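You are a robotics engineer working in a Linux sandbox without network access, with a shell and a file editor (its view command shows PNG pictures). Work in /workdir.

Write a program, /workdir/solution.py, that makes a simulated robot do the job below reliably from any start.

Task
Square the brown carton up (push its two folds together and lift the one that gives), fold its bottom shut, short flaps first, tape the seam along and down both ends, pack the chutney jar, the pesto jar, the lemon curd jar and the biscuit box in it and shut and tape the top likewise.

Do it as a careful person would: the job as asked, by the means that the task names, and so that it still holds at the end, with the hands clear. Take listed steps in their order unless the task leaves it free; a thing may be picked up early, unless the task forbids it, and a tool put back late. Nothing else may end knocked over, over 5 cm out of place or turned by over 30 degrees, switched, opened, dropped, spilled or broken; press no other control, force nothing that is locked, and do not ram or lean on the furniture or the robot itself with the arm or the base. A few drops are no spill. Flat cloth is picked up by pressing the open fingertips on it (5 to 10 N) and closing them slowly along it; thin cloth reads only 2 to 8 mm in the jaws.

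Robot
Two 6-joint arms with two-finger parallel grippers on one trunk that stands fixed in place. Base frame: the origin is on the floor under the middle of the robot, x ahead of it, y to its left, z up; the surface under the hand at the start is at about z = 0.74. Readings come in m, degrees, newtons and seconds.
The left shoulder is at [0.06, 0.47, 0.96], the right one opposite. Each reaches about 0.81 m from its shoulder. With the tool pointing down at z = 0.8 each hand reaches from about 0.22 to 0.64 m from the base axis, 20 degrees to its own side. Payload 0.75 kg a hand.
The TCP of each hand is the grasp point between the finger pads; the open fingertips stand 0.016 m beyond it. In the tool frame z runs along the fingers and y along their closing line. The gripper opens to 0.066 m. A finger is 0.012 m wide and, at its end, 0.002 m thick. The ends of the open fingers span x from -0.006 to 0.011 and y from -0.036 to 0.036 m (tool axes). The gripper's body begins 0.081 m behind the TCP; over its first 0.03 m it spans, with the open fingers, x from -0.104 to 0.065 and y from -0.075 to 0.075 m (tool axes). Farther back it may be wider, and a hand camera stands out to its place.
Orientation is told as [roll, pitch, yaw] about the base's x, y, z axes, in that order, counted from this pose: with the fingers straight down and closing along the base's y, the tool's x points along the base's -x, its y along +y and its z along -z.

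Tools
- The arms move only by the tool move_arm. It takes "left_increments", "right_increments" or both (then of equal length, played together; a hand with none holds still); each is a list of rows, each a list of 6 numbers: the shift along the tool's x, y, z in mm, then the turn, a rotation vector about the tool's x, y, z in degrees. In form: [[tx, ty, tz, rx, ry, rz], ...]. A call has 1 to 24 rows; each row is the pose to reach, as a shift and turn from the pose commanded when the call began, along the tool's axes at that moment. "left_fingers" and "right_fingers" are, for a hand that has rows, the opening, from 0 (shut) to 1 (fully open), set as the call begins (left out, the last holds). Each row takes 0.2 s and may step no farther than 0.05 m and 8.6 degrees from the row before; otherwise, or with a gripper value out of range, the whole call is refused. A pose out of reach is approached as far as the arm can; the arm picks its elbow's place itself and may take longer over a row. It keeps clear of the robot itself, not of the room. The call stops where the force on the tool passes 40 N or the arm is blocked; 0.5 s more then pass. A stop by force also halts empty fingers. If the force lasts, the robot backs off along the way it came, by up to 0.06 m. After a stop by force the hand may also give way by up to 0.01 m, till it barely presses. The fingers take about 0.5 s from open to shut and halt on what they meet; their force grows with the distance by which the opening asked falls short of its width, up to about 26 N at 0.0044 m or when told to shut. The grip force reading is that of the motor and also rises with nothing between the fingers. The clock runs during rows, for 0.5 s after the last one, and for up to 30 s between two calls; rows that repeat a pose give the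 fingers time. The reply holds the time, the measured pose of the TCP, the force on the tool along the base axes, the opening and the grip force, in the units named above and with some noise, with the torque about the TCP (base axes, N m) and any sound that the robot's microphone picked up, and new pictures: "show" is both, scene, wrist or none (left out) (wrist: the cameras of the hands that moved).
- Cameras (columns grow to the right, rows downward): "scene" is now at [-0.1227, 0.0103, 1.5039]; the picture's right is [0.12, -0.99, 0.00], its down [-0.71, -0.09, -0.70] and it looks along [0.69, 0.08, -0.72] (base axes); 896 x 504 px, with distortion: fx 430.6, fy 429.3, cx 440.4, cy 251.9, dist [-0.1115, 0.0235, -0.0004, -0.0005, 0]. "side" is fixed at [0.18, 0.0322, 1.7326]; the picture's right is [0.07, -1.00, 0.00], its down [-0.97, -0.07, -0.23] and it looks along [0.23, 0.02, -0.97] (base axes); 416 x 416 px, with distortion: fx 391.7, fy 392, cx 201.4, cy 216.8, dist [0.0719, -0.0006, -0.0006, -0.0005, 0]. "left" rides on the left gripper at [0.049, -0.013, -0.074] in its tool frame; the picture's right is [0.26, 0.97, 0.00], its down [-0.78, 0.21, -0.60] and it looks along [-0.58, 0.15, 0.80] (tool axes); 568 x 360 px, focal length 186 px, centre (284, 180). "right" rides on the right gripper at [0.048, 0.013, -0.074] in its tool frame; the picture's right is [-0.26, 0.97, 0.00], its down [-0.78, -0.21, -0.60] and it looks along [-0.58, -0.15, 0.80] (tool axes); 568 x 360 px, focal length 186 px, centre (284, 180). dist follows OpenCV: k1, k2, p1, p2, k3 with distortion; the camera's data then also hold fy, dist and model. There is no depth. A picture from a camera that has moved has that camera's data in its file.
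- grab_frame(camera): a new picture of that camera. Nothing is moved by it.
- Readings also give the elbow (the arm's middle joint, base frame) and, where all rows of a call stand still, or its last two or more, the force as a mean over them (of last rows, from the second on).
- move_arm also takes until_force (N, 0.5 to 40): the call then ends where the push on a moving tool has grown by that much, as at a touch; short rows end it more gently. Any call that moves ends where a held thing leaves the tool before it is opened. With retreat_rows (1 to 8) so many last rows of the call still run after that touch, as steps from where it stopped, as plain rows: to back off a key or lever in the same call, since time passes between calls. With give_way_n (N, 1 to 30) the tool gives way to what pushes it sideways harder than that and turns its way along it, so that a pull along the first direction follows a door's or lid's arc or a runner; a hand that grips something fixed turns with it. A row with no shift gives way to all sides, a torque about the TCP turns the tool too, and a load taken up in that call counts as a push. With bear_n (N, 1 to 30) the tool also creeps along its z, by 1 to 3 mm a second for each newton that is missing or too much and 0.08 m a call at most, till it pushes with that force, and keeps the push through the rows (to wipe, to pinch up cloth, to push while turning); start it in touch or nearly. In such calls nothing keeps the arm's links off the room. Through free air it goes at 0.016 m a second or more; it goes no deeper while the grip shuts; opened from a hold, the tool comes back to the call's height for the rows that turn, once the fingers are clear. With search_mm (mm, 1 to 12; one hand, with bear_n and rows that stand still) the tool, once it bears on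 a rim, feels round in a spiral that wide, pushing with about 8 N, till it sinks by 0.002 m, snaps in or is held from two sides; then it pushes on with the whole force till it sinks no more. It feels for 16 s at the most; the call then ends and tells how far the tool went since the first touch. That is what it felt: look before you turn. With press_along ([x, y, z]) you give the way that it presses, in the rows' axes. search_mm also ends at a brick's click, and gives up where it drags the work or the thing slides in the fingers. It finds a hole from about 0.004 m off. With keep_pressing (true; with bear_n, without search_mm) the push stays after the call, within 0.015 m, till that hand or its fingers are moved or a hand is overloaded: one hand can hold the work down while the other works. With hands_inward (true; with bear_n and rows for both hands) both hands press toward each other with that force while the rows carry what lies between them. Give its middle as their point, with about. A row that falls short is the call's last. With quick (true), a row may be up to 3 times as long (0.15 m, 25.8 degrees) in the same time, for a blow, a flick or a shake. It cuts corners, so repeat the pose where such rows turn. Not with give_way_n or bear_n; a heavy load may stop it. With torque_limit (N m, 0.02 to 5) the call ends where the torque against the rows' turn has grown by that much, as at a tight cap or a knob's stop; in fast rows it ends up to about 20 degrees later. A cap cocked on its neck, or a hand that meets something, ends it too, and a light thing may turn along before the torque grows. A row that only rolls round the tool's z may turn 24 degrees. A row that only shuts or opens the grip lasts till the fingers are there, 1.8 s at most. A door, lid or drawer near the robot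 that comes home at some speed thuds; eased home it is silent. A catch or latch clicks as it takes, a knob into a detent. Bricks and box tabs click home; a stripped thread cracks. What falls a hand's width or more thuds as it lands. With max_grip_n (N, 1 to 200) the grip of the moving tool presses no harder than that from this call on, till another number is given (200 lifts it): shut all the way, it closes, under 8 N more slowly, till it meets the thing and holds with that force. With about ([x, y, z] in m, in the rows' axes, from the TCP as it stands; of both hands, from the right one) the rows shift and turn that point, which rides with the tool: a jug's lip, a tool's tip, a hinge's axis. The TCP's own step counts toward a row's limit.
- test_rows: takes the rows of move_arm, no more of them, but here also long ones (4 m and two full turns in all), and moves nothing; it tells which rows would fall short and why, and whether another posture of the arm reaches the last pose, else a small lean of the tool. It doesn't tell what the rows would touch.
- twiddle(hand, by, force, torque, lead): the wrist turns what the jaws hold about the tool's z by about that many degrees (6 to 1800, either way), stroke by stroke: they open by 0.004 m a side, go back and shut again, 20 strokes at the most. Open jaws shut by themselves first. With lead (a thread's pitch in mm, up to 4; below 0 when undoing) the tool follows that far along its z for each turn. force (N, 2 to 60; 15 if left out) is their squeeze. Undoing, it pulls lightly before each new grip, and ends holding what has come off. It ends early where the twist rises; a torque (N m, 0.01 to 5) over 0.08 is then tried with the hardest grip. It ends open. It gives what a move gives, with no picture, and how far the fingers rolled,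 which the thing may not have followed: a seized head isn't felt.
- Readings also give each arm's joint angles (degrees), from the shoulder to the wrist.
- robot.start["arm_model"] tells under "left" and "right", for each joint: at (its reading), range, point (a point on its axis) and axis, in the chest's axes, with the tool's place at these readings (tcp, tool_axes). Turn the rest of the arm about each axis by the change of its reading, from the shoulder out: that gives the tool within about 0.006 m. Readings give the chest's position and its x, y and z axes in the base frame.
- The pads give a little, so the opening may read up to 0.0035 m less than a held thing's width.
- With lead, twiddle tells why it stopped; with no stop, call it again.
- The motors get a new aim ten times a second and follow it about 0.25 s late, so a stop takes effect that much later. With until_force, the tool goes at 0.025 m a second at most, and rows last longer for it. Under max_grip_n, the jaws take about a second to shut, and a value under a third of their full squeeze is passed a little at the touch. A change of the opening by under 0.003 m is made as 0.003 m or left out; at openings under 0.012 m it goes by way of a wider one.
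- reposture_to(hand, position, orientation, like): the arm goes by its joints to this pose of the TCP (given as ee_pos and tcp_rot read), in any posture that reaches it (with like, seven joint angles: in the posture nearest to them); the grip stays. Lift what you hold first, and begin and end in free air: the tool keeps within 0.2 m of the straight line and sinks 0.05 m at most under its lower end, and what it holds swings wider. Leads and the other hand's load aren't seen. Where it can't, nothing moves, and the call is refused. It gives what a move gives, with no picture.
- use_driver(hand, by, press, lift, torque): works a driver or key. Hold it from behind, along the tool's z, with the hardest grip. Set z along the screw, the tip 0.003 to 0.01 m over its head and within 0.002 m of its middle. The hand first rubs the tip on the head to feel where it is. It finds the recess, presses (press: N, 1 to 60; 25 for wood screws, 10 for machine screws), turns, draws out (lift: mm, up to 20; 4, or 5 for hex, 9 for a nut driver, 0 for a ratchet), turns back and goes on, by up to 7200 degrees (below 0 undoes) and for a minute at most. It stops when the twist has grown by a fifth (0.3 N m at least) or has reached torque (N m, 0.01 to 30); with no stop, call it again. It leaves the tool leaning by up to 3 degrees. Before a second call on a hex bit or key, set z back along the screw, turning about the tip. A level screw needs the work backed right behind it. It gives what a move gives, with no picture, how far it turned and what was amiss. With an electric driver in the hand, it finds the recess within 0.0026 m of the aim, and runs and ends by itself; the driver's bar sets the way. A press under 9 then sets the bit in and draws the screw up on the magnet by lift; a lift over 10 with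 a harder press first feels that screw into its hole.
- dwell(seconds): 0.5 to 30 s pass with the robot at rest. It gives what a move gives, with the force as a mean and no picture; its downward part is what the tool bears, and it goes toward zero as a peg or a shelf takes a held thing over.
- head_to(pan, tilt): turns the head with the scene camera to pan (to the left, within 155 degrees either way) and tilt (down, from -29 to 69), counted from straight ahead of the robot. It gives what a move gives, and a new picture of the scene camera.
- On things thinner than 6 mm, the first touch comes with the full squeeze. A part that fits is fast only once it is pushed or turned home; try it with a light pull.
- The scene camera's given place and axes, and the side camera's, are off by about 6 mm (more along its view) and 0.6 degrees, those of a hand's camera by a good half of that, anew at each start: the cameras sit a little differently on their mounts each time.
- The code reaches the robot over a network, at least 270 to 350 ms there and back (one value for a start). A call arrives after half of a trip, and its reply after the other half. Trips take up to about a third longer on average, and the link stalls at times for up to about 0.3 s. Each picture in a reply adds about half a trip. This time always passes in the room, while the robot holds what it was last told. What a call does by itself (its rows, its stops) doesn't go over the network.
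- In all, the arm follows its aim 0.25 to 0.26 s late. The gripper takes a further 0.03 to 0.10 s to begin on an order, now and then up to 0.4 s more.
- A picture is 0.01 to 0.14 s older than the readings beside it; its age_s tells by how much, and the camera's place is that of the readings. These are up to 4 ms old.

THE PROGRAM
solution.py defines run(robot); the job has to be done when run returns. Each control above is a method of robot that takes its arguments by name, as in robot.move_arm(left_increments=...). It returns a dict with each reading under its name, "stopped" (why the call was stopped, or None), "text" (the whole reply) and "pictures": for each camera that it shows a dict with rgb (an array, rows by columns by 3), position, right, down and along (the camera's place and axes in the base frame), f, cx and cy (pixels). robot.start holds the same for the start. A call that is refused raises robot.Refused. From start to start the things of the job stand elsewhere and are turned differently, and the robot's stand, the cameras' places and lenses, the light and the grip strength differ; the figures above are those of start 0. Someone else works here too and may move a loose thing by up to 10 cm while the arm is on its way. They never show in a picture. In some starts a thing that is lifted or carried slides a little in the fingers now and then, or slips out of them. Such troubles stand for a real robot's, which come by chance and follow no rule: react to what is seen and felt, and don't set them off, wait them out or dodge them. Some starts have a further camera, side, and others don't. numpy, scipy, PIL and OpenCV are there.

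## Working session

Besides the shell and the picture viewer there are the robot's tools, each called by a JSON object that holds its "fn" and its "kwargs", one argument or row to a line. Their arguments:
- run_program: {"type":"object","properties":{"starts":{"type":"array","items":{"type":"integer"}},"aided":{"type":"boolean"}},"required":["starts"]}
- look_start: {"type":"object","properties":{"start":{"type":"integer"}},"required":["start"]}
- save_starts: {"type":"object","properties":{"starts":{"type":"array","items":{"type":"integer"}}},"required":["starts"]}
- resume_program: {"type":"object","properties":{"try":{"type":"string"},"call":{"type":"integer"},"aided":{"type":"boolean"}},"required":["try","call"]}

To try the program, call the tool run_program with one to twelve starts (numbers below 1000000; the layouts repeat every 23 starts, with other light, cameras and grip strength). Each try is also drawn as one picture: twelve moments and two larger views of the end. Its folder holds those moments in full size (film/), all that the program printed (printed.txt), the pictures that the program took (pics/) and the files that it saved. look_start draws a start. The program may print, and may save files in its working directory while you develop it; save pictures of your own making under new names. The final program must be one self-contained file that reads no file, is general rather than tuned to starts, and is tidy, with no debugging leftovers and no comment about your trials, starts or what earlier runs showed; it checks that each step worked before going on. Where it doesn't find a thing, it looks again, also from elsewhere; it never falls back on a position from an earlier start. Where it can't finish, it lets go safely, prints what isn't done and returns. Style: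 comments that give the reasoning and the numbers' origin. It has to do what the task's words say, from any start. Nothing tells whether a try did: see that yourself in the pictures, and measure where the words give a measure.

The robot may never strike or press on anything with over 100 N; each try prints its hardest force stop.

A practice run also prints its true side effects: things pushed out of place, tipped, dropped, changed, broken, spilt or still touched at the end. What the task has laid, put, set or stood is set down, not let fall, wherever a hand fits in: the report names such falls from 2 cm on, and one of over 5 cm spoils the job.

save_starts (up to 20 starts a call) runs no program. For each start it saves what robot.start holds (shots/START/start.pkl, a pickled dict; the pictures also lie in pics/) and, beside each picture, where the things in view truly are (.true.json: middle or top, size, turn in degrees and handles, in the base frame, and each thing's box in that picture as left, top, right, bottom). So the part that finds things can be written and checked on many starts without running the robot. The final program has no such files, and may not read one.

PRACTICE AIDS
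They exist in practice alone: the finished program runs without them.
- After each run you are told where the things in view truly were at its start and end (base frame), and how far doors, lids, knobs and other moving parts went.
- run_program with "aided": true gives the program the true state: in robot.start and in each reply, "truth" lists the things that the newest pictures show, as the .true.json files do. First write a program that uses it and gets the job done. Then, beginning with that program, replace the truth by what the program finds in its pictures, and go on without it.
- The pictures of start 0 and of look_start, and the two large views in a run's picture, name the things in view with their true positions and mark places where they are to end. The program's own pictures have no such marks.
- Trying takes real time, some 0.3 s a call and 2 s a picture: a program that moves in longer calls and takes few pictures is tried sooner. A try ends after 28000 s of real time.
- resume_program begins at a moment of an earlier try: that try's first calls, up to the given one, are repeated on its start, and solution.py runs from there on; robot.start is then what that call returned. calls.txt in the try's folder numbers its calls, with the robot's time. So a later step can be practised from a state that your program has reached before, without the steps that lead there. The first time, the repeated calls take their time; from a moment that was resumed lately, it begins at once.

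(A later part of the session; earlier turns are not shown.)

```bash
cd /workdir && cat src/c_room.py src/d_square.py
```

```text
# ----------------------------------------------------------------------------
# What must not be touched, and the state of the job.
# ----------------------------------------------------------------------------
PARKED = vec(40, -9, 96, 0, 93, 5)  # either arm's joints with the hand high on its own side
ASIDE = vec(0, -9, 96, 0, 93, 0)  # the same, out of the scene camera's way


def block(x, y, z):
    return np.array(list(itertools.product(*(np.linspace(a, b, int((b - a) / 0.025) + 2) for a, b in (x, y, z)))))


# The gripper in the tool's frame: rail, depth camera, hand camera, wrist, and the open fingers' backs.
GRIPPER = np.vstack([block((-0.023, 0.023), (-0.075, 0.075), (-0.111, -0.081)),
                     block((-0.104, -0.04), (-0.022, 0.022), (-0.13, -0.085)),
                     block((0.037, 0.065), (-0.026, 0.026), (-0.088, -0.06)),
                     block((-0.035, 0.035), (-0.035, 0.035), (-0.24, -0.111))])
FINGERS = np.array([(x * width, y * back, z) for z, width, back in ((0.014, 0.006, 0.036), (-0.01, 0.011, 0.047),
                                                                    (-0.03, 0.015, 0.056), (-0.055, 0.02, 0.065))
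                    for x in (-1, 1) for y in (-1, 1)])


def posts(points, radius, top):
    """Obstacles are upright cylinders: x, y, radius and height of the top."""
    return np.array([(*point[:2], radius, top) for point in points]).reshape(-1, 4)


def gun_posts(front, nose):
    """The lying tape gun, from its handle's front end: handle, roll, and the arm that bears the roller."""
    left = np.cross(Z, nose)
    return np.vstack([posts(np.linspace(front, front - nose * 0.125, 7), 0.015, TABLE + 0.045),
                      posts([front + nose * 0.058 + left * 0.03], 0.053, TABLE + 0.06),
                      posts(np.linspace(front, front + nose * 0.155 - left * 0.03, 7), 0.02, TABLE + 0.06)])


def midline(points, half, count):
    middle = points.mean(0)
    way = np.linalg.svd(points - middle)[2][0]
    return np.linspace(middle - way * half, middle + way * half, count)


def distance(points, obstacles):
    """From the nearest of the points to the nearest obstacle."""
    beside = np.linalg.norm(points[:, None, :2] - obstacles[:, :2], axis=2) - obstacles[:, 2]
    return np.maximum(beside, points[:, 2:] - obstacles[:, 3]).min(initial=1)


def leeway(arm, pose, obstacles, carton=None):
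    """How far (m) the hand at this pose is from trouble; below 0 it is in it.

    A degree to a joint's limit or to a nearly straight wrist counts as 3 mm.  The robot's own platform ends
    at x = 0.2 and z = 0.82, and the robot refuses to bring a wrist within 0.12 m of its shoulder's axis.
    """
    found = arm.postures(pose)
    if not found or np.linalg.norm(pose[0] - pose[1][:, 2] * HAND - arm.shoulder) > REACH:
        return -1.0
    wrist = pose[0] - pose[1][:, 2] * HAND - arm.shoulder
    points = pose[0] + np.vstack([GRIPPER, FINGERS]) @ pose[1].T
    margins = [room(found[0]) * 0.003, (found[0][4] - 15) * 0.003, np.hypot(*wrist[:2]) - 0.12,
               np.maximum(points[:, 0] - 0.2, points[:, 2] - 0.82).min(), distance(points, obstacles)]
    if carton:
        middles, axes, halves = carton.boards()
        margins.append((abs(np.einsum("bij,nbj->nbi", axes, points[:, None] - middles)) - halves).max(2).min())
    return min(margins)


# How far the carton's freedoms are in doubt when it is looked for, in each of its states.
FLAT = changes(0.02, 0.003, 0.3, 5)
LYING = changes(0.02, 0.001, 0.5, 6, corner=12, upper=2, lower=2)
HANGING = changes(0.012, 0.005, 3, 3, corner=12, upper=3, lower=2)
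STANDING = changes(0.015, 0.001, 0.5, 6, corner=8, upper=12, lower=2)
HELD = changes(0.008, 0.001, 0.5, 4, corner=3, upper=10, lower=1)
TAPED = changes(0.015, 0.001, 0.5, 6, corner=1, upper=2, lower=2)
WIDE = 20, 14, 10, 7, 5, 4, 3  # how many pixels off an edge is sought, round by round, after a rough guess


class Job:
    """The robot, and what it has seen."""

    def __init__(self, robot):
        self.body = Body(robot)
        self.eyes = Eyes(self.body)
        self.carton = self.edge = self.tray = self.gun = None
        self.gun_home = None  # where the tape gun lay, till it is put back
        self.aloft = ()  # the arms that hold the carton off the table
        self.carried = None  # the thing to pack that is in the left hand
        self.packed = []

    def views(self, arm, spot):
        """Pictures to seek a thing in: the scene camera's, then a hand's from above round `spot`."""
        yield self.eyes.look()
        for swing in (0, -25, 25):
            out = turn(Z, swing) @ unit(flat(spot - arm.shoulder))
            self.body.travel({arm: tips_at(flat(spot) - out * 0.14 + Z * 0.97, leaning(out, 5))}, fingers={arm: 1})
            yield self.eyes.look(arm.name)

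    def seek(self, name, finder, arm, spot):
        for view in self.views(arm, spot):
            found = finder(view)
            if found is not None:
                return found
        raise Failed(f"the {name} is nowhere to be seen")

    def survey(self):
        """Look over the table with the arms aside."""
        self.body.travel(dict.fromkeys(self.body.arms, ASIDE))
        self.edge = find_table_edge(self.eyes.look())
        self.tray = self.seek("tray", find_tray, self.body.left, vec(0.5, 0.2, 0))
        self.seek_gun()

    def seek_gun(self):
        right = self.body.right
        ahead = flat(right.shoulder) + X * 0.42
        self.gun = self.seek("tape gun", lambda view: find_gun(view, ahead, 0.35), right, ahead)

    def obstacles(self):
        """The tray, the row of things down its middle, and the tape gun."""
        return np.vstack([posts(self.tray, 0.002, TABLE + 0.013), gun_posts(*self.gun),
                          posts(midline(self.tray, 0.14, 12), 0.03, TRAY_FLOOR + JAR[1])])

    def locate(self, doubt, *hands, guess=None):
        """Find the carton near where it should be; failing that, farther off, and then with all cameras."""
        guess = guess or self.carton
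        views = [self.eyes.look(camera) for camera in ("scene", *(arm.name for arm in hands))]
        carton, shares = self.eyes.fit(guess, doubt, views)
        for more in ((), [arm for arm in self.body.arms if arm.offsets.any() and arm not in hands]):
            if shares[0] < 0.75:
                views += [self.eyes.look(arm.name) for arm in more]
                other, others = self.eyes.fit(views[0].search(guess, 110, 50), doubt, views, WIDE)
                if others[0] > shares[0]:
                    carton, shares = other, others
        if shares[0] < 0.5:
            raise Failed("the carton does not look as it should")
        self.carton = carton
        return carton

    def relocate(self, *options):
        """After a mishap: of several (guess, doubt) as to how the carton is now, take what fits the picture best."""
        view = self.eyes.look()
        carton, shares = max((self.eyes.fit(start, doubt, [view], WIDE) for guess, doubt in options
                              for start in (guess, view.search(guess, 110, 50))), key=lambda fit: fit[1][0])
        if shares[0] < 0.6:
            raise Failed("the carton does not look as it should")
        self.carton = carton
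        return carton

    def free_place(self, overhang, x, y, gap):
        """The place for the standing carton nearest to (x, y) that keeps `gap` from the tray and has its
        middle `overhang` behind the table's edge.  Where it must be farther ahead, it is farther left too, or
        the left hand would not reach it.
        """
        ahead = max(x, self.edge + overhang)
        corners = np.array([ALONG * i * 0.104 + np.cross(Z, ALONG) * j * 0.079 for i, j in ((1, 1), (1, -1), (-1, -1), (-1, 1))])
        place = vec(ahead, y + ahead - x, TABLE)
        while distance(rim(place + corners), self.obstacles()) < gap and place[1] > -0.14:
            place -= Y * 0.005
        return place


ALONG = heading(160)  # the seam's direction at which both hands reach all four flaps, and the gun the seam

# Postures that look at the flat carton and between them move every joint widely: of some hundred such
# postures, the seven that leave the least doubt in the fingertips' place (0.8 mm).
VIEWPOINTS = {
    "left": ((43, 35, 85, 78, 55, -55), (43, 48, 42, 31, 88, -96), (81, 37, 70, -63, 69, -135), (79, 29, 96, -74, 55, -92),
             (77, 41, 60, -40, 76, 23), (76, 45, 44, -21, 86, 88), (32, 53, 51, 73, 81, 111)),
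    "right": ((6, 34, 70, 53, 98, 117), (72, 47, 47, -28, 105, 54), (79, 19, 110, -68, 81, 14), (84, 34, 86, -56, 89, -108),
              (79, 37, 75, -54, 102, -144), (21, 36, 55, 28, 92, -160), (18, 22, 100, 55, 65, -20))}


def calibrate(job):
    """Use the flat carton as a target to find the joints' offsets and how the three cameras are mounted.

    As read, the fingertips are up to 15 mm and 6 degrees off; afterwards they agree with the pictures to 1 or 2 mm.
    """
    body, eyes = job.body, job.eyes
    for _ in range(3):
        job.locate(FLAT)
        views = [eyes.look()]
        for arm in body.arms:
            for q in VIEWPOINTS[arm.name]:
                body.travel({arm: vec(*q)}, fingers={arm: 1}, rest=2)
                views.append(eyes.look(arm.name))
            body.travel({arm: PARKED})
        views.append(eyes.look())
        before = dict(eyes.errors)
        carton, shares = eyes.fit(lying(job.carton.wall(LEFT)[0], job.carton.along), changes(0.02, 0.0005, 0.1, 3), views,
                                  (36, 30, 20, 12, 8, 5, 4, 3, 3), learn=True)
        if min(shares[0], shares[-1]) > 0.7 and np.median(shares) > 0.7:
            job.carton = carton
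            for arm in body.arms:
                arm.offsets = eyes.errors[arm.name][6:]
                body.reposture(arm, ASIDE)
            return
        eyes.errors = before  # the carton was moved meanwhile
    raise Failed("the cameras do not agree about the carton")


# ----------------------------------------------------------------------------
# Squaring the carton.  It comes flat with its bottom flaps toward the robot.  `origin` is on the table under
# the middle of its lower long wall, and `across` runs from its left fold to its right one.
# ----------------------------------------------------------------------------
def flat_frame(carton):
    return flat(carton.wall(LEFT)[0]) + Z * TABLE, unit(flat(carton.along))


def footprint(origin, across, spare=0.0):
    up = np.cross(Z, across) * (HEIGHT / 2 + FLAP)
    start, end = origin - across * LENGTH / 2, origin + across * (LENGTH / 2 + WIDTH + spare)
    return rim(np.array([start - up, start + up, end + up, end - up]))


def corner_at(point, toward, tilt):
    """The shut, leaning hand with the upper corner of its 12 mm wide fingertips at `point`."""
    axes = leaning(toward, tilt)
    return tips_at(point + axes[:, 0] * 0.006, axes)


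def beside_folds(body, origin, across, gap, height):
    """The push only buckles the carton where it acts on the creases themselves, 3.5 and 9 mm above the table.

    A fingertip that stands on the table meets them with its upper corner when it leans by 15 and by 42 degrees.
    """
    return {body.left: corner_at(origin - across * (LENGTH / 2 + gap) + Z * (height + 0.003), across, 15),
            body.right: corner_at(origin + across * (LENGTH / 2 + WIDTH + gap) + Z * (height + 0.008), -across, 42)}


def in_fold(crease, across, angle):
    """The right hand with its fingertip's corner in the notch of the fold, which turns half as fast as the
    wall that rises from `crease`; and the way from there to the other fold.
    """
    wall = turn(np.cross(across, Z), angle) @ across * WIDTH
    return corner_at(crease + wall, -across, np.interp(angle, (20, 50, 90), (42, 25, 3))), -unit(across * LENGTH + wall)


def opening(stop, crease, across):
    """Left pose, right pose, way to push and the tube, stage by stage; the left fingertips begin at `stop`.

    The creases spring back by 50 degrees, so the tube is opened to 80 to stay open at 30.  The rising left
    wall would meet the left hand's camera: that hand leans away, a little sideways to keep its wrist bent.
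    Meanwhile the tube is handed to the right, so that it does not lean over the tray, and turned to where
    the right wrist stays bent when it takes the flap.
    """
    for angle, aside, ahead, lean, share in ((46, 0.01, 0, 15, 0), (50, 0.04, 0, 22, 0.5), (62, 0.06, 0, 33, 1), (82, 0.07, 0, 42, 1),
                                             (62, 0.06, 0.01, 33, 1), (48, 0.05, 0.02, 22, 1), (32, 0.04, 0.025, 15, 1)):
        swing = turn(Z, (-72 - bearing(across)) * share)
        way, tips = swing @ across, stop + across * aside + np.cross(Z, across) * ahead
        axes = tool_axes(way * np.tan(np.radians(lean)) + np.cross(way, Z) * (lean - 15) / 90 - Z, -way)
        there = tips + swing @ (crease - stop)
        yield tips_at(tips, axes), *in_fold(there, way, angle), lying(there - way * LENGTH / 2, way, 28)


def roof_grasp(carton, back, lift, dip):
    """The right hand at the lying tube's upper bottom flap, its fingers `dip` degrees below level.

    Dipped like the forearm, by about 50 degrees, they swerve to the right to keep the wrist bent.
    """
    across = unit(flat(carton.along))
    up = np.cross(Z, across)
    point = carton.crease(RIGHT)[0] + across * 0.02 - up * (0.05 + back) + Z * lift
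    return point, turn(Z, np.interp(dip, (30, 50), (0, -22))) @ tool_axes(turn(across, -dip) @ up, across)


# There is no room behind the flap for a straight way in: the lower finger swings under its edge.
ROOF_WAY = (0.035, 0.03, 50), (0.018, 0.005, 40), (0, 0, 28)


def squaring_place(job):
    """Where, between tray and tape gun, the hands have the most room for squaring the carton."""
    body, obstacles = job.body, job.obstacles()

    def margins(origin, across):
        outline = footprint(origin, across)
        yield min(distance(outline, obstacles), 0.64 - outline[:, 0].max(), origin[0] - across[0] * 0.12 - job.edge)
        for arm, pose in beside_folds(body, origin, across, 0.018, 0).items():
            yield leeway(arm, pose, obstacles)
        stages = list(opening(origin - across * LENGTH / 2, origin + across * LENGTH / 2, across))
        for stage in ROOF_WAY[-2:]:
            yield leeway(body.right, roof_grasp(stages[-1][3], *stage), obstacles)
        for pose, *_ in stages[3::3]:
            yield leeway(body.left, pose, obstacles) + 0.005

    best = -1, None
    for x, y, yaw in itertools.product(np.arange(0.35, 0.47, 0.015), np.arange(-0.2, 0.04, 0.015), range(-105, -44, 5)):
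        place, cost, merit = (vec(x, y, TABLE), heading(yaw)), 0.05 * np.hypot(x - 0.39, y + 0.1) + 0.0001 * abs(yaw + 70), 1
        for margin in margins(*place):
            merit = min(merit, min(margin, 0.03) - cost)
            if merit < best[0]:
                break
        else:
            best = merit, place
    return best[1]


def pads(spots, origin, across, height=0.0):
    """The open hands on {arm: (across, up)} of the flat carton.  Fingertips only grip within 15 degrees of upright."""
    poses = {}
    for arm, (right, up) in spots.items():
        spot = origin + across * right + np.cross(Z, across) * up + Z * height
        poses[arm] = tips_at(spot, leaning(unit(flat(spot - arm.shoulder)), 12 if arm.name == "left" else 4))
    return poses


def plan_drag(job, start, goal):
    """Where the hands press on the flat carton, and the way they slide it by, between the tray and the tape gun."""
    body, obstacles = job.body, job.obstacles()
    farthest = max(0.64, footprint(*start)[:, 0].max()) + 0.01
    choices = [{body.left: (-0.055, up), body.right: (0.19, 0)} for up in (0, -0.04, -0.08, 0.04, 0.08)]

    def clearance(frame):
        outline = footprint(*frame)
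        return min(distance(outline, obstacles), farthest - outline[:, 0].max(), 0.02)

    def reach(spots, frame):
        return min(leeway(arm, pose, obstacles) for arm, pose in pads(spots, *frame, 0.02).items())

    def route(bulge, late):
        """Poses about the carton's middle, with a bulge in the way and the turn made early or late."""
        ends = [origin + across * WIDTH / 2 for origin, across in (start, goal)]
        for share in np.linspace(0, 1, 9):
            across = heading(bearing(start[1]) + wrap(bearing(goal[1]) - bearing(start[1])) * share ** late)
            yield ends[0] + (ends[1] - ends[0]) * share + bulge * np.sin(share * np.pi) - across * WIDTH / 2, across

    ways = [list(route(vec(x, y, 0), late)) for x in (0, -0.03) for y in (0, 0.03, -0.03) for late in (1, 0.4, 2.5)]
    for way, spots in itertools.product(sorted(ways, key=lambda way: -sum(map(clearance, way))), choices):
        if all(reach(spots, frame) > 0.005 for frame in way):
            return spots, way
    # One hand cannot turn the carton; it only brings it to where the other one reaches.
    frames = [(start[0] + vec(x, y, 0), start[1]) for x in np.arange(0.02, -0.15, -0.02) for y in np.arange(-0.02, 0.2, 0.02)]
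    end = max(frames, key=lambda frame: min(clearance(frame), frame[0][0] - job.edge - 0.04,
                                            max(reach(spots, frame) for spots in choices[::2]))
              - 0.02 * np.linalg.norm(frame[0] - goal[0]))
    return {body.right: (WIDTH / 2, 0)}, [start, end]


def drag_flat(job, goal, tolerance):
    """Slide the flat carton under the fingertips till no point of it is farther from its goal than `tolerance`."""
    body = job.body
    for _ in range(8):
        start = flat_frame(job.locate(FLAT))
        if np.linalg.norm(footprint(*start) - footprint(*goal), axis=1).max() < tolerance:
            return
        hands, way = plan_drag(job, start, goal)
        body.travel(pads(hands, *start, 0.11), fingers=dict.fromkeys(hands, 1))
        body.place(pads(hands, *start, 0.035))
        if np.linalg.norm(flat_frame(job.locate(FLAT))[0] - start[0]) < 0.015:  # still where it was
            body.move(pads(hands, *start, 0.026))
            body.feel(dict.fromkeys(hands, -Z), 0.04, lag=0.0025, step=0.003)
            heights = {arm: arm.goal[0][2] - pose[0][2] for arm, pose in pads(hands, *start).items()}
            body.move({arm: [pads(hands, *frame, heights[arm])[arm] for frame in way[1:]] for arm in hands}, step=0.012, swing=3)
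            for _ in range(2):  # the soft arms trail by a centimetre and more
                body.move({arm: arm.shifted(flat(pose[0] - arm.pose[0])) for arm, pose in pads(hands, *way[-1]).items()}, step=0.012)
            body.move({arm: (arm.pose[0] + Z * 0.01, arm.goal[1]) for arm in hands})
            job.carton = lying(*way[-1])
        body.move({arm: arm.shifted(Z * 0.1) for arm in hands})
        body.travel(dict.fromkeys(hands, PARKED))
        tolerance += 0.002
    raise Failed("the flat carton does not follow the hands")


def pop_open(job, raised):
    """Push the two folds together and lift the right one till the tube pops open, then open it wide.

    `raised` sets the right fingertip higher on its fold.  A tube that has once popped stays ajar.
    """
    body = job.body
    left, right = body.arms
    origin, across = flat_frame(job.carton)
    ajar = job.carton.corner if job.carton.corner > 7 else None

    def hands(height):
        poses = beside_folds(body, origin, across, 0.014, height)
        if ajar:
            poses[right] = in_fold(origin + across * (LENGTH / 2 + 0.014) + Z * (height - 0.004), across, ajar)[0]
        return poses

    body.travel(hands(0.12), fingers={left: 0, right: 0})
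    body.place(hands(0.03))
    if np.linalg.norm(flat_frame(job.locate(LYING))[0] - origin) > 0.006:
        return
    body.place(hands(0.01))
    body.feel({left: -Z} if ajar else {left: -Z, right: -Z}, 0.03, lag=0.003, step=0.003)
    body.move({left: (flat(left.goal[0]) + Z * (left.pose[0][2] - 0.004), left.goal[1]),
               right: (flat(right.goal[0]) + Z * (right.pose[0][2] + raised), right.goal[1])})
    if not body.feel({right: -across}, 0.07, lag=0.006 if ajar else 0.014, step=0.007):
        return
    right.goal = right.pose[0], right.goal[1]
    crease = right.tips - right.goal[1][:, 0] * 0.006 - turn(np.cross(across, Z), ajar or 2) @ across * WIDTH
    # It buckles at 15 to 20 N.  At 44 degrees the fold of a carton that is still flat lies 23 mm outside the arc.
    for angle, force in ((2, 6), (6, 12), (10, 18), (14, 21), (21, 12), (32, 7), (44, 6))[5 if ajar else 0:]:
        pose, way = in_fold(crease, across, angle)
        body.move({right: pose}, push={right: way * force}, step=0.01, rest=1)
        if abs(right.lag @ across) > 0.012:
            body.move({right: in_fold(crease + across * 0.012, across, ajar or 2)[0]}, push={right: 0 * Z}, step=0.01)
            return
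    job.carton = job.carton.changed(changes(corner=12))
    # Pushed along the table, the left fingertips would dig in.
    body.move({left: (left.pose[0] + Z * 0.005, left.goal[1])})
    for stop, pose, way, job.carton in opening(left.goal[0] + left.goal[1][:, 2] * TIP, crease, across):
        body.move({left: stop, right: pose}, push={right: way * 6}, step=0.012, swing=4)
    body.move({}, push={right: 0 * Z})


def open_tube(job):
    """From the flat carton to a tube that lies open by about 30 degrees."""
    body = job.body
    left, right = body.arms
    place = squaring_place(job)
    for raised in (0, 0.001, -0.002, 0.002, 0, -0.003):
        if job.locate(LYING).corner > 23:
            return
        if job.carton.corner < 7:
            body.travel({right: PARKED})
            job.carton = lying(*flat_frame(job.carton))
            drag_flat(job, place, 0.014)
        with contextlib.suppress(Stopped):
            pop_open(job, raised)
        across = flat_frame(job.carton)[1]
        body.move({right: [right.shifted(across * 0.015), right.shifted(across * 0.015 + Z * 0.1)],
                   left: [left.shifted(Z * 0.03 - across * 0.015), left.shifted(Z * 0.15 - across * 0.03)]},
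                  push={right: 0 * Z})
        body.travel({left: PARKED})
    raise Failed("the carton does not pop open")


def holds_card(arm):
    """A 3.5 mm board reads 2 to 4 mm in the jaws."""
    return 0.0013 < arm.gap < 0.007


def pinch(crease, outward, angle, back):
    """The hand that holds a flap by its free edge, `angle` degrees inward from upright."""
    flap = turn(np.cross(outward, Z), angle) @ Z
    return crease + flap * 0.05, tool_axes(-flap, back)


def long_flaps(body, place, yaw, corner, spreads=(0, 0)):
    """Both hands' poses on the long flaps of a tube that hangs 2 cm above `place`.

    They hold toward opposite corners, so that bringing them together squares the tube.
    """
    centre, along = place + Z * (FLAP + HEIGHT + 0.02), heading(yaw)
    side, half = np.cross(Z, along), heading(yaw + corner) * WIDTH / 2
    return {body.left: pinch(centre - half - along * 0.04, -side, -spreads[0], along),
            body.right: pinch(centre + half + along * 0.02, side, -spreads[1], along)}


def lift_tube(job, place):
    """Take the lying tube by its upper bottom flap and let it hang bottom up."""
    body, right = job.body, job.body.right
    for _ in range(3):
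        body.move({right: roof_grasp(job.carton, 0.03, 0.11, 75)}, fingers={right: 0.65})
        tube = job.locate(LYING)
        way = [roof_grasp(tube, *stage) for stage in ROOF_WAY]
        body.place({right: way[0]}, step=0.02, swing=4)
        body.place({right: way[1:]}, step=0.012, swing=4)
        body.grip({right: 0})
        if holds_card(right):
            break
        body.grip({right: 0.65})
        body.move({right: way[1::-1]}, step=0.012, swing=4)
    else:
        raise Failed("the right hand does not get hold of the tube's flap")
    job.aloft = right,
    # Turning about the level long edge keeps the tube's weight from shearing it.
    hung = long_flaps(body, place + vec(-0.035, -0.05, 0), -112, tube.corner)[right]
    body.place({right: [roof_grasp(tube, -0.01, 0.07, 32), roof_grasp(tube, -0.02, 0.135, 50),
                        roof_grasp(tube, -0.02, 0.18, 90), hung]}, step=0.015, swing=4)
    job.locate(HANGING, guess=tube.carried(roof_grasp(tube, 0, 0, 0), right.pose))


def lift_standing_tube(job, place):
    """Take a tube that already stands, but askew, by its right flap."""
    body, right = job.body, job.body.right
    tube = take_flaps(job, {right: lambda carton: nip(carton, RIGHT, carton.upper[RIGHT], carton.along, 0, 0.02)})
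    job.aloft, start = (right,), right.pose
    hung = long_flaps(body, place + vec(-0.02, -0.02, 0), np.interp(tube.corner, (30, 90), (-115, -155)), tube.corner)[right]
    body.place({right: [right.shifted(Z * 0.02), hung]}, step=0.012, swing=4)
    job.locate(HANGING, guess=tube.carried(start, right.pose))


def bend_square(job, place):
    """The left hand takes the other long flap, both bend the hanging tube square, and the right sets it down."""
    body = job.body
    left, right = body.arms
    for _ in range(3):
        along = unit(flat(job.carton.along))
        point, axes = pinch(job.carton.crease(LEFT)[0] - along * 0.04, np.cross(along, Z), 0, along)
        # Wider open, the inner finger would land on the short flap next to this one.
        body.travel({left: (point + Z * 0.06 + Y * 0.02, axes)}, fingers={left: 0.42})
        body.place({left: (point + Z * 0.045, axes)})
        body.move({left: (point, axes)}, step=0.015)
        body.grip({left: 0})
        if holds_card(left) and left.lag[2] > -0.008:
            break
        body.grip({left: 0.42})
        body.move({left: left.shifted(Z * 0.07)})
        job.locate(HANGING, left)
    else:
        raise Failed("the left hand does not get hold of the tube's flap")
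    # The creases spring back by about 47 degrees: bent to their limit of 135 they leave the tube square.
    # A crease is stiff till it has once been bent by 20 degrees.  The left flap is loosened here, for a
    # push to fold it later; the right one stays stiff, for the short flaps to square the tube against.
    for x, y, yaw, corner, spreads in (
            (-0.025, -0.03, -135, 60, (5, 5)), (-0.015, 0, -155, 90, (20, 5)), (-0.015, 0.01, -170, 115, (40, 5)),
            (-0.015, 0.01, -175, 148, (52, 5)), (-0.015, 0.01, -175, 122, (30, 5)), (-0.025, 0.02, -172, 104, (-8, 6))):
        if corner > min(job.carton.corner, 89):
            body.move(long_flaps(body, place + vec(x, y, 0), yaw, corner, spreads), step=0.01, swing=4)
    body.grip({left: 0.7})
    body.move({left: left.shifted(Z * 0.05 + Y * 0.03)})
    body.travel({left: PARKED})


def set_down(job, place):
    """The right hand, which holds the right long flap, stands the tube on `place`."""
    body, right = job.body, job.body.right
    over = long_flaps(body, place, bearing(ALONG), 90)[right]
    body.place({right: over}, step=0.01, swing=4)
    tube = job.locate(HANGING, guess=standing(place, ALONG).changed(changes(height=0.02)))
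    body.move({right: right.shifted(flat(place - tube.centre) - Z * 0.008)}, step=0.01)
    body.feel({right: -Z}, 0.025, lag=0.002, step=0.003)
    job.aloft = ()
    body.grip({right: 0.7})
    body.move({right: right.shifted(Z * 0.06)})
    job.locate(STANDING, guess=standing(place, ALONG).but(corner=tube.corner))


def sight_flat(job, view):
    """Seek the flat carton all over the table."""
    carton, shares = job.eyes.fit(view.search(lying(vec(0.46, -0.08, 0), -Y), 120, 60), FLAT, [view])
    job.carton = carton if shares[0] > 0.6 else None
    return job.carton


def get_ready(job):
    """Find the things, bring the flat carton between the hands and calibrate on it."""
    body = job.body
    for arm in body.arms:
        body.reposture(arm, ASIDE)
    body.call("head_to", pan=-5, tilt=52)  # the head then stays, so that its camera's calibration holds
    job.survey()
    job.seek("carton", lambda view: sight_flat(job, view), body.right, vec(0.45, -0.15, 0))
    drag_flat(job, squaring_place(job), 0.04)
    calibrate(job)
    job.survey()


def square_up(job):
    """Make a square tube of the carton and stand it bottom up."""
    place = job.free_place(0.08, 0.355, -0.07, 0.03)
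    bending = vec(0.345, min(place[1], -0.07), TABLE)
    if job.carton.up[2] < 0.5:
        open_tube(job)
        lift_tube(job, bending)
    else:
        lift_standing_tube(job, bending)
    bend_square(job, bending)
    set_down(job, place)
    if abs(job.carton.corner - 90) > 15:
        raise Failed("the tube does not stay square")
```

```bash
cd /workdir && cat src/e_flaps.py src/f_tape.py
```

```text
# ----------------------------------------------------------------------------
# Folding the upper flaps.  They spring back to half their angle, and the empty carton slides at 0.5 N, so a
# hand always holds what is folded and takes up the other one's push.
# ----------------------------------------------------------------------------
def squared(carton):
    """The standing carton, exactly level and square."""
    along = unit(flat(carton.along))
    return carton.but(axes=np.column_stack([along, np.cross(Z, along), Z]), corner=90.0)


def on_flap(carton, side, angle, radius, clear=0.0):
    """The point `clear` off the outer face of a flap that is bent by `angle`, `radius` from its crease."""
    crease, outward = carton.crease(side)
    return crease + turn(np.cross(outward, Z), angle) @ (Z * radius + outward * clear)


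def against(carton, side, angle):
    """The direction that folds this flap further."""
    return on_flap(carton, side, angle, 0, -1) - carton.crease(side)[0]


def nip(carton, side, angle, back, tilt, offset):
    """The hand that pinches a flap, leaning by `tilt` in its plane toward `back`, where its camera is."""
    flap = on_flap(carton, side, angle, 1) - carton.crease(side)[0]
    s, c = np.sin(np.radians(tilt)), np.cos(np.radians(tilt))
    return tips_at(on_flap(carton, side, angle, 0.034) + back * offset, tool_axes(-flap * c - back * s, back * c - flap * s))


def backed(pose, by):
    return pose[0] - pose[1][:, 2] * by, pose[1]


def check_unmoved(job, doubt):
    """With the hands poised over it, see that nobody has moved the carton while they were on their way."""
    before = job.carton
    if np.linalg.norm(job.locate(doubt).crease(NEAR)[0] - before.crease(NEAR)[0]) > 0.008:
        raise Failed("the carton has been moved")


def take_flaps(job, holds):
    """Pinch flaps with {arm: function that gives its pose on a carton}.  Returns the carton as last seen."""
    body = job.body
    for _ in range(3):
        for arm, hold in holds.items():
            body.travel({arm: backed(hold(job.carton), 0.07)}, fingers={arm: 0.8})
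        carton = job.locate(STANDING)
        body.place({arm: backed(hold(carton), 0.05) for arm, hold in holds.items()})
        body.move({arm: hold(carton) for arm, hold in holds.items()}, step=0.015)
        body.grip(dict.fromkeys(holds, 0))
        if all(map(holds_card, holds)):
            return carton
        leave_flaps(body, *holds)
    raise Failed("the hands do not get hold of the flaps")


def leave_flaps(body, *arms):
    body.grip(dict.fromkeys(arms, 0.7))
    body.move({arm: backed(arm.goal, 0.06) for arm in arms})


def loosen_short_flaps(job):
    """Bend each stiff short flap in a pinch: a push would shear the open tube."""
    body, right = job.body, job.body.right
    for side in (FAR, NEAR):
        def hold(carton, angle=None):
            back = np.cross(Z, carton.wall(NEAR)[1])
            return nip(carton, side, carton.upper[side] if angle is None else angle, back, 15, -0.015)

        if job.carton.upper[side] < 10:
            carton = take_flaps(job, {right: hold})
            body.move({right: [hold(carton, angle) for angle in (10, 20, 31, 42, 33, 25)]}, step=0.01, swing=4)
            leave_flaps(body, right)
            job.carton.upper[side] = 18
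    job.locate(STANDING)


def on_short_flaps(body, carton, angle, reach):
    """Each hand's pose and its way to push: the left one's shut tips, which lead, on the near flap, and one of
    the right one's open fingers on the far flap, in the end `reach` from its crease.
    """
    lead = np.clip(1.2 * angle, angle, 92)
    near = on_flap(carton, NEAR, lead, np.interp(lead, (-42, -15, 30), (0.07, 0.06, 0.05)), 0.005)
    far = on_flap(carton, FAR, angle, np.interp(angle, (-42, -15, 45, 60), (0.066, 0.058, 0.058, reach)))
    poses = {body.left: tips_at(near, leaning(-carton.along, np.interp(lead, (-25, 30, 60, 90), (65, 40, 40, 50)))),
             body.right: tips_at(far + carton.axes @ vec(0.0345, 0.018, 0.002), tool_axes(-Z, carton.side))}
    return poses, {body.left: against(carton, NEAR, lead), body.right: against(carton, FAR, angle)}


def push_short_flaps(body, carton, angle, reach):
    """Push both short flaps from `angle` till they lie level.

    In a tube that is not quite square their corners wedge against the long flaps.  That would square the
    tube, did the push not pin it to the table: so wherever the push passes some 15 N, the hands let up.
    """
    for _ in range(20):
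        poses, ways = on_short_flaps(body, carton, angle, reach)
        body.move(poses, push={arm: way * 4 for arm, way in ways.items()}, step=0.01)
        if any(arm.lag @ way > 0.013 for arm, way in ways.items()):
            body.move({arm: (arm.pose[0] - way * 0.002, arm.goal[1]) for arm, way in ways.items()},
                      push=dict.fromkeys(ways, 0 * Z), step=0.015)
            angle = min(angle + 3, 88)
        elif angle < 88:
            angle = min(angle + (18 if angle < 30 else 10), 88)
        else:
            return
    raise Failed("the short flaps jam")


def fold_short_flaps(job):
    """Push the short flaps in against each other, which squares the tube, and leave the right hand holding both.

    Their edges end up 50 mm apart, and its open fingers span 70: it has to be within 5 mm of the middle.
    """
    body = job.body
    left, right = body.arms
    carton, reach = squared(job.locate(STANDING)), 0.066
    angle = min(*carton.upper[:2], 45) - 14
    poses = on_short_flaps(body, carton, angle, reach)[0]
    for arm in (right, left):
        body.travel({arm: (poses[arm][0] + Z * 0.05, poses[arm][1])}, fingers={arm: arm is right})
    check_unmoved(job, STANDING)
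    for tolerance in (0.004, 0.004, 0.005, 0.006):
        body.place(on_short_flaps(body, carton, angle, reach)[0], step=0.015)
        push_short_flaps(body, carton, angle + 18, reach)
        carton = squared(job.locate(HELD, guess=carton.but(upper=(100, 90, *carton.upper[2:]))))
        miss = (carton.mouth - right.tips) @ carton.along
        if abs(miss) < tolerance:
            break
        # From 65 degrees on the finger does not slide on its flap but drags the carton, so it has to let go.
        angle, reach = 40, np.clip(reach + miss / 2, 0.06, 0.07)
        stages = [on_short_flaps(body, carton, stage, reach)[0] for stage in (72, 56, angle)]
        body.move({arm: [poses[arm] for poses in stages] for arm in body.arms}, push=dict.fromkeys(body.arms, 0 * Z), step=0.012)
        carton = squared(job.locate(HELD, guess=carton.but(upper=(52, 48, *carton.upper[2:]))))
    else:
        raise Failed("the right hand does not come to rest between the short flaps")
    a = carton.along
    body.move({left: [left.shifted(Z * 0.03 + a * 0.02), left.shifted(Z * 0.11 + a * 0.08)]}, push={left: 0 * Z})
    body.move({right: right.shifted(-Z * 0.003)}, push={right: -Z * 5})
    body.move({left: left.shifted(Y * 0.12 + Z * 0.04)})
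    body.travel({left: PARKED})
    job.carton.upper[:2] = 90


def push_flap(job, arm, side, hand, stages):
    """Fold a long flap through stages of angle and force.  The fingertips' lag tells when it jams."""
    for angle, force in stages:
        way = against(job.carton, side, angle)
        job.body.move({arm: hand(angle)}, push={arm: way * force}, step=0.01)
        if arm.lag @ way > 0.022:
            raise Failed("a long flap jams")
    job.carton.upper[side] = min(angle, 90)


def check_shut(job, arm):
    """Fingertips that press on shut flaps are 7 mm over the short flaps' creases, and up to 8 more as they lean."""
    if not 0 < arm.tips[2] - job.carton.mouth[2] < 0.019:
        raise Failed("a long flap does not lie flat")


def fold_left_flap(job):
    """Half shut, the left flap keeps the short ones down, and the right hand can leave from under it."""
    body = job.body
    left, right = body.arms
    carton = squared(job.locate(HELD))
    a, s = carton.along, carton.side

    def hand(angle):
        lean = np.clip(130 - angle, 50, 78)  # low, to pass under the right hand
        return tips_at(on_flap(carton, LEFT, angle, np.interp(angle, (-48, -20), (0.07, 0.063)), 0.004),
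                       tool_axes(leaning(s, lean)[:, 2], a))

    first = min(carton.upper[LEFT], -8) - 22
    point, axes = hand(first)
    body.travel({left: (point + Z * 0.05 - s * 0.03, axes)}, fingers={left: 0})
    body.place({left: hand(first)})
    push_flap(job, left, LEFT, hand, [(angle, 3) for angle in (-20, -5, 5, 15, 25, 35, 44, 52)])
    if (job.locate(HELD).centre - carton.centre) @ s > 0.008:
        raise Failed("the left flap jams, and the carton slides")
    body.move({right: right.shifted(Z * 0.1 + s * 0.02)}, push={right: 0 * Z})
    push_flap(job, left, LEFT, hand, ((62, 4), (75, 4), (90, 4), (97, 6)))  # from 10 N on, shut fingertips pierce the card
    check_shut(job, left)


def fold_right_flap(job):
    body, right = job.body, job.body.right
    body.move({right: right.shifted(job.carton.side * 0.08 + Z * 0.02)}, fingers={right: 0})
    carton = squared(job.locate(HELD))
    a, s = carton.along, carton.side

    def hand(angle):
        axes = turn(s, -12) @ turn(a, -np.interp(angle, (-45, -15, 12), (55, 48, 30))) @ tool_axes(-Z, a)
        return tips_at(on_flap(carton, RIGHT, angle, np.interp(angle, (-45, -15), (0.07, 0.06)), 0.004) - a * 0.03, axes)

    first = min(carton.upper[RIGHT], 0) - 16
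    point, axes = hand(first)
    body.travel({right: (point + Z * 0.05, axes)})
    body.place({right: hand(first)}, step=0.015)
    # A crease that has never been bent takes 7 N at about 16 degrees.
    stages = (-15, 3), (3, 4), (12, 7), (20, 7), (30, 5), (45, 4), (60, 4), (75, 4), (90, 4), (94, 6)
    push_flap(job, right, RIGHT, hand, [stage for stage in stages if stage[0] > first + 5])
    check_shut(job, right)


def hold_seam(job):
    """The left hand lets its flap spring up and comes down on it again, open, astride the seam's near end."""
    body = job.body
    left, right = body.arms
    carton = squared(job.locate(HELD))
    a, s = carton.along, carton.side

    def hand(angle, radius, roll=12):
        axes = turn(a, roll) @ leaning(-a, 35)  # rolled, so that the left finger comes down first
        return tips_at(on_flap(carton, LEFT, angle, radius, 0.005) + a * 0.062 + axes[:, 1] * np.sign(axes[:, 1] @ s) * 0.034, axes)

    body.move({left: [left.shifted(Z * 0.03 - s * 0.005), left.shifted(Z * 0.07 - s * 0.04)]}, push={left: 0 * Z}, step=0.012)
    body.move({left: left.shifted(Z * 0.03 + a * 0.04)}, fingers={left: 1})
    point, axes = hand(25, 0.055)
    body.travel({left: (point + Z * 0.03, axes)})
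    body.place({left: hand(28, 0.055)}, step=0.015)
    body.move({left: [hand(50, 0.052), hand(70, 0.048), hand(88, 0.044)]}, push={left: -Z * 3}, step=0.01)
    body.move({left: hand(96, 0.042, 0)}, push={left: -Z * 9}, step=0.01)
    body.move({right: right.shifted(Z * 0.1 + s * 0.05)}, push={right: 0 * Z})
    body.move({right: right.shifted(Z * 0.05 + s * 0.05)}, fingers={right: 1})
    check_shut(job, left)
    if job.locate(HELD).upper[2:].min() < 78:
        raise Failed("the long flaps do not lie flat")


def fold_flaps(job):
    """Shut the upper end.  Long flaps that have been folded before keep the short ones down by themselves."""
    if job.locate(STANDING).upper[2:].max() < 30:
        if job.carton.lower.min() < 45:
            loosen_short_flaps(job)
        fold_short_flaps(job)
    fold_left_flap(job)
    fold_right_flap(job)
    hold_seam(job)


# ----------------------------------------------------------------------------
# Taping.  Lifted by the front of its handle, the gun swings nose down between the pads till the handle's tail
# rests against the gripper, after 46 to 54 degrees.  That is its seat.
# ----------------------------------------------------------------------------
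SEAT = 49.0


def seated(seat):
    """The held gun in the tool's frame: its axes (nose, left, the roller's axle) and the middle of its roller."""
    axes = turn(Y, -seat) @ np.diag([1.0, -1.0, -1.0])
    return axes, axes @ vec(0.202, -0.033, 0.011)


def holds_gun(arm):
    return 0.018 < arm.gap < 0.027


def gun_grasp(arm, gun, lift=0.0):
    """The hand on the lying gun's handle, or on the way up from it, on which the roller stays put.

    The hand leans a little to keep the wrist bent, and turns off the handle's line where the wrist's range ends.
    """
    front, nose = gun
    point = flat(front) - nose * 0.03
    for skew in sorted(range(-14, 15), key=abs):
        way = turn(Z, skew) @ nose
        axes = tool_axes(leaning(way, 8)[:, 2], way)
        low, high = (arm.postures(arm.within_reach((point + Z * (TABLE + z), axes)))[0] for z in (0.026, 0.25))
        if min(room(low - arm.offsets), room(high - arm.offsets)) > 3.5 and low[5] * high[5] > 0:
            return point + nose * np.interp(lift, (0.03, 0.12), (0, 0.04)) + Z * (TABLE + 0.026 + lift), axes
    raise Failed("the right hand cannot reach the tape gun")


def take_gun(job):
    body, right = job.body, job.body.right
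    for _ in range(4):
        body.travel({right: ASIDE}, fingers={right: 1})
        job.seek_gun()
        body.travel({right: (gun_grasp(right, job.gun)[0] + Z * 0.17, gun_grasp(right, job.gun)[1])})
        found = find_gun(job.eyes.look("right"), job.gun[0], 0.2)
        if found is None or np.linalg.norm(flat(found[0] - job.gun[0])) > 0.025:
            continue
        job.gun = found
        point, axes = gun_grasp(right, found)
        body.travel({right: (point + Z * 0.05, axes)})
        body.place({right: (point, axes)}, step=0.012)
        body.grip({right: 0}, max_grip_n=11)  # in a hard grip it would not swing
        if holds_gun(right):
            job.gun_home = job.gun_home or found
            right.load = 2.0, seated(SEAT)[1] / 2
            with contextlib.suppress(Stopped):
                body.move({right: [gun_grasp(right, found, lift) for lift in (0.06, 0.12, 0.22)]}, step=0.012, rest=3)
            body.grip({right: 0}, max_grip_n=200)
            if holds_gun(right):
                right.nose = seated(SEAT)[1]
                return
        right.load = 0.0, Z
        body.grip({right: 1}, max_grip_n=200)
        body.move({right: (flat(right.goal[0]) + Z * 0.95, right.goal[1])})
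    raise Failed("the right hand does not get hold of the tape gun")


def return_gun(job):
    body, right = job.body, job.body.right
    body.travel({right: gun_grasp(right, job.gun_home, 0.22)})
    right.nose, right.load = Z * TIP, (0.0, Z)
    body.move({right: [gun_grasp(right, job.gun_home, lift) for lift in (0.12, 0.06, 0.002)]}, step=0.01)
    body.grip({right: 1})
    job.gun, job.gun_home = job.gun_home, None
    body.move({right: right.shifted(Z * 0.15)})
    body.travel({right: PARKED})


def roller_at(carton, seat, along, height, slope, roll=0.0):
    """The hand's pose that has the roller's middle `along` the seam and `height` over the shut flaps.

    The handle stands `slope` degrees up from the way of travel; `roll` turns the gun about the seam.
    """
    a, s = carton.along, carton.side
    gun, roller = seated(seat)
    nose = -turn(s, -slope) @ a
    axes = turn(a, roll) @ np.column_stack([nose, np.cross(s, nose), s]) @ gun.T
    return carton.lid + a * along + Z * height - axes @ roller, axes


def find_seat(job, carton):
    """Hold the gun over the seam's far end and see where its tape is: a degree of swing moves it by 3.5 mm.

    The tape is a band 48 mm wide, with a log ratio of red to blue of 1.3 where card has 0.7.
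    """
    body, right = job.body, job.body.right
    gun, roller = seated(SEAT)
    point, axes = roller_at(carton, SEAT, -0.17, 0.06, 105)
    body.travel({right: (point + carton.side * 0.05, axes)})
    body.place({right: (point, axes)})
    nose, left, axle = (right.pose[1] @ gun).T
    colours = job.eyes.look().strip(right.pose[0] + right.pose[1] @ roller - left * 0.012, -nose, axle, 0.03)
    tint = np.clip(np.median(colours[..., 0] - colours[..., 2], 0), 0.4, 1.3)
    band = np.correlate(tint, np.repeat((-1 / 16, 0, 1 / 45, 0, -1 / 16), (8, 4, 45, 4, 8)), "valid")
    if band.max() < 0.45 or band.argmax() in (0, len(band) - 1):
        raise Failed("the tape gun does not sit in the hand as it should")
    return SEAT - (band.argmax() - len(band) // 2) / 3.5


def lay_tape(job):
    """Roll the tape up the far wall, along the seam and down the near wall, and cut it there.

    The roller (12 mm radius) touches a wall 115 mm from the middle.  The gun lays tape only while its handle
    is within 110 degrees of the way of travel, and every 20 mm of it are heard to rip off the roll.
    """
    body = job.body
    left, right = body.arms
    carton = squared(job.locate(HELD))
    a, s = carton.along, carton.side
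    seat = find_seat(job, carton)
    right.nose = seated(seat)[1]

    def roll(*stages, push=None, step=0.005, **options):
        body.move({right: [roller_at(carton, seat, *stage) for stage in stages]}, step=step, swing=3,
                  push=None if push is None else {right: push}, **options)

    for along in (-0.145, -0.128):
        body.place({right: roller_at(carton, seat, along, -0.043, 105)})
    body.heard.clear()
    roll((-0.104, -0.043, 105), push=a * 5, rest=2)
    roll((-0.104, 0.022, 105))
    roll((-0.09, 0.022, 100), push=0 * Z)  # pressed down any sooner, the roller catches on the edge
    roll((-0.09, 0.008, 100), push=-Z * 4)
    roll((-0.005, 0.008, 100))
    if body.heard.count("rip") < 3:
        raise Failed("the tape does not take")

    # Half taped, the flaps stay shut: the left hand leaves the seam and holds the carton by its left edge.
    body.move({left: [left.shifted(Z * 0.03 + a * 0.01), left.shifted(Z * 0.05 + a * 0.05 - s * 0.08),
                      left.shifted(Z * 0.05 + a * 0.05 - s * 0.16)]}, push={left: 0 * Z}, step=0.015)
    point, axes = tips_at(on_flap(carton, LEFT, 90, 0.019, 0.002) - a * 0.04, leaning(s, 50))
    body.travel({left: (point + Z * 0.04 - s * 0.05, axes)})
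    body.place({left: (point + Z * 0.02, axes)})
    body.move({left: (point, axes)}, push={left: -Z * 8}, step=0.006)

    roll((0.03, 0.008, 85), (0.06, 0.008, 65), (0.095, 0.008, 47))
    roll((0.13, 0.010, 33), push=-Z)
    roll((0.135, 0.0, 13, 8), push=0 * Z)
    # The pressed roller hangs a centimetre and more below its goal.  On the low, upright carton the gripper
    # would meet the robot's platform from a depth of 30 mm on.
    deepest = 0.024 if carton.lower.min() > 45 else 0.04
    for depth in np.arange(0.002, 0.04, 0.005):
        roll((0.111, -depth, 13, 8), push=-a * 5)
        if (carton.lid - right.pose[0] - right.pose[1] @ right.nose)[2] > deepest - 0.003:
            break
    roll((0.113, -depth - 0.008, 21, 8), (0.115, -depth - 0.008, 55))  # the blade meets the tape at about 48 degrees
    roll((0.145, -depth, 52), (0.145, 0.06, 60), push=0 * Z, step=0.01)
    body.move({right: right.shifted(s * 0.15 + Z * 0.05)})
    body.move({left: [left.shifted(Z * 0.03), left.shifted(Z * 0.1 - s * 0.08)]}, push={left: 0 * Z}, step=0.012)
    body.travel({left: PARKED})


def taped(view, start, along, across, length):
    """Whether tape lies on every 20 mm of a line: 8 to 18 mm from it, the colour is not that of 30 to 42 mm."""
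    colours = view.strip(start, along, across, length)
    cells = colours.reshape(-1, 20, *colours.shape[1:])[:, 6:14].mean(1)
    aside = abs(np.arange(cells.shape[1]) - cells.shape[1] // 2)
    change = cells[:, (aside >= 8) & (aside <= 18)].mean(1) - cells[:, (aside >= 30) & (aside <= 42)].mean(1)
    return np.linalg.norm(change, axis=1).min() > 0.07


def check_tape(job):
    """See that the tape runs along the whole seam and 40 mm down either end.  The far one takes the hand's camera."""
    body, right = job.body, job.body.right
    carton = squared(job.locate(TAPED))
    a, s = carton.along, carton.side
    near, far = (carton.lid + a * (LENGTH / 2 + BOARD) * sign for sign in (1, -1))
    scene = job.eyes.look()
    back = unit(s * 0.5 - a)
    body.travel({right: tips_at(far + back * 0.11 + Z * 0.05, leaning(-back, -15))}, fingers={right: 1})
    hand = job.eyes.look("right")
    body.travel({right: PARKED})
    if not (taped(scene, far + a * BOARD, a, s, LENGTH) and taped(scene, near, -Z, s, 0.04) and taped(hand, far, -Z, s, 0.04)):
        raise Failed("the tape does not cover the seam and both ends")


def seal(job):
    """Fold the upper end shut and tape it."""
    if job.carton.lower.min() < 45 and abs(job.carton.corner - 90) > 15:
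        square_up(job)
    for step in (fold_flaps, take_gun, lay_tape, return_gun, check_tape):
        step(job)
```

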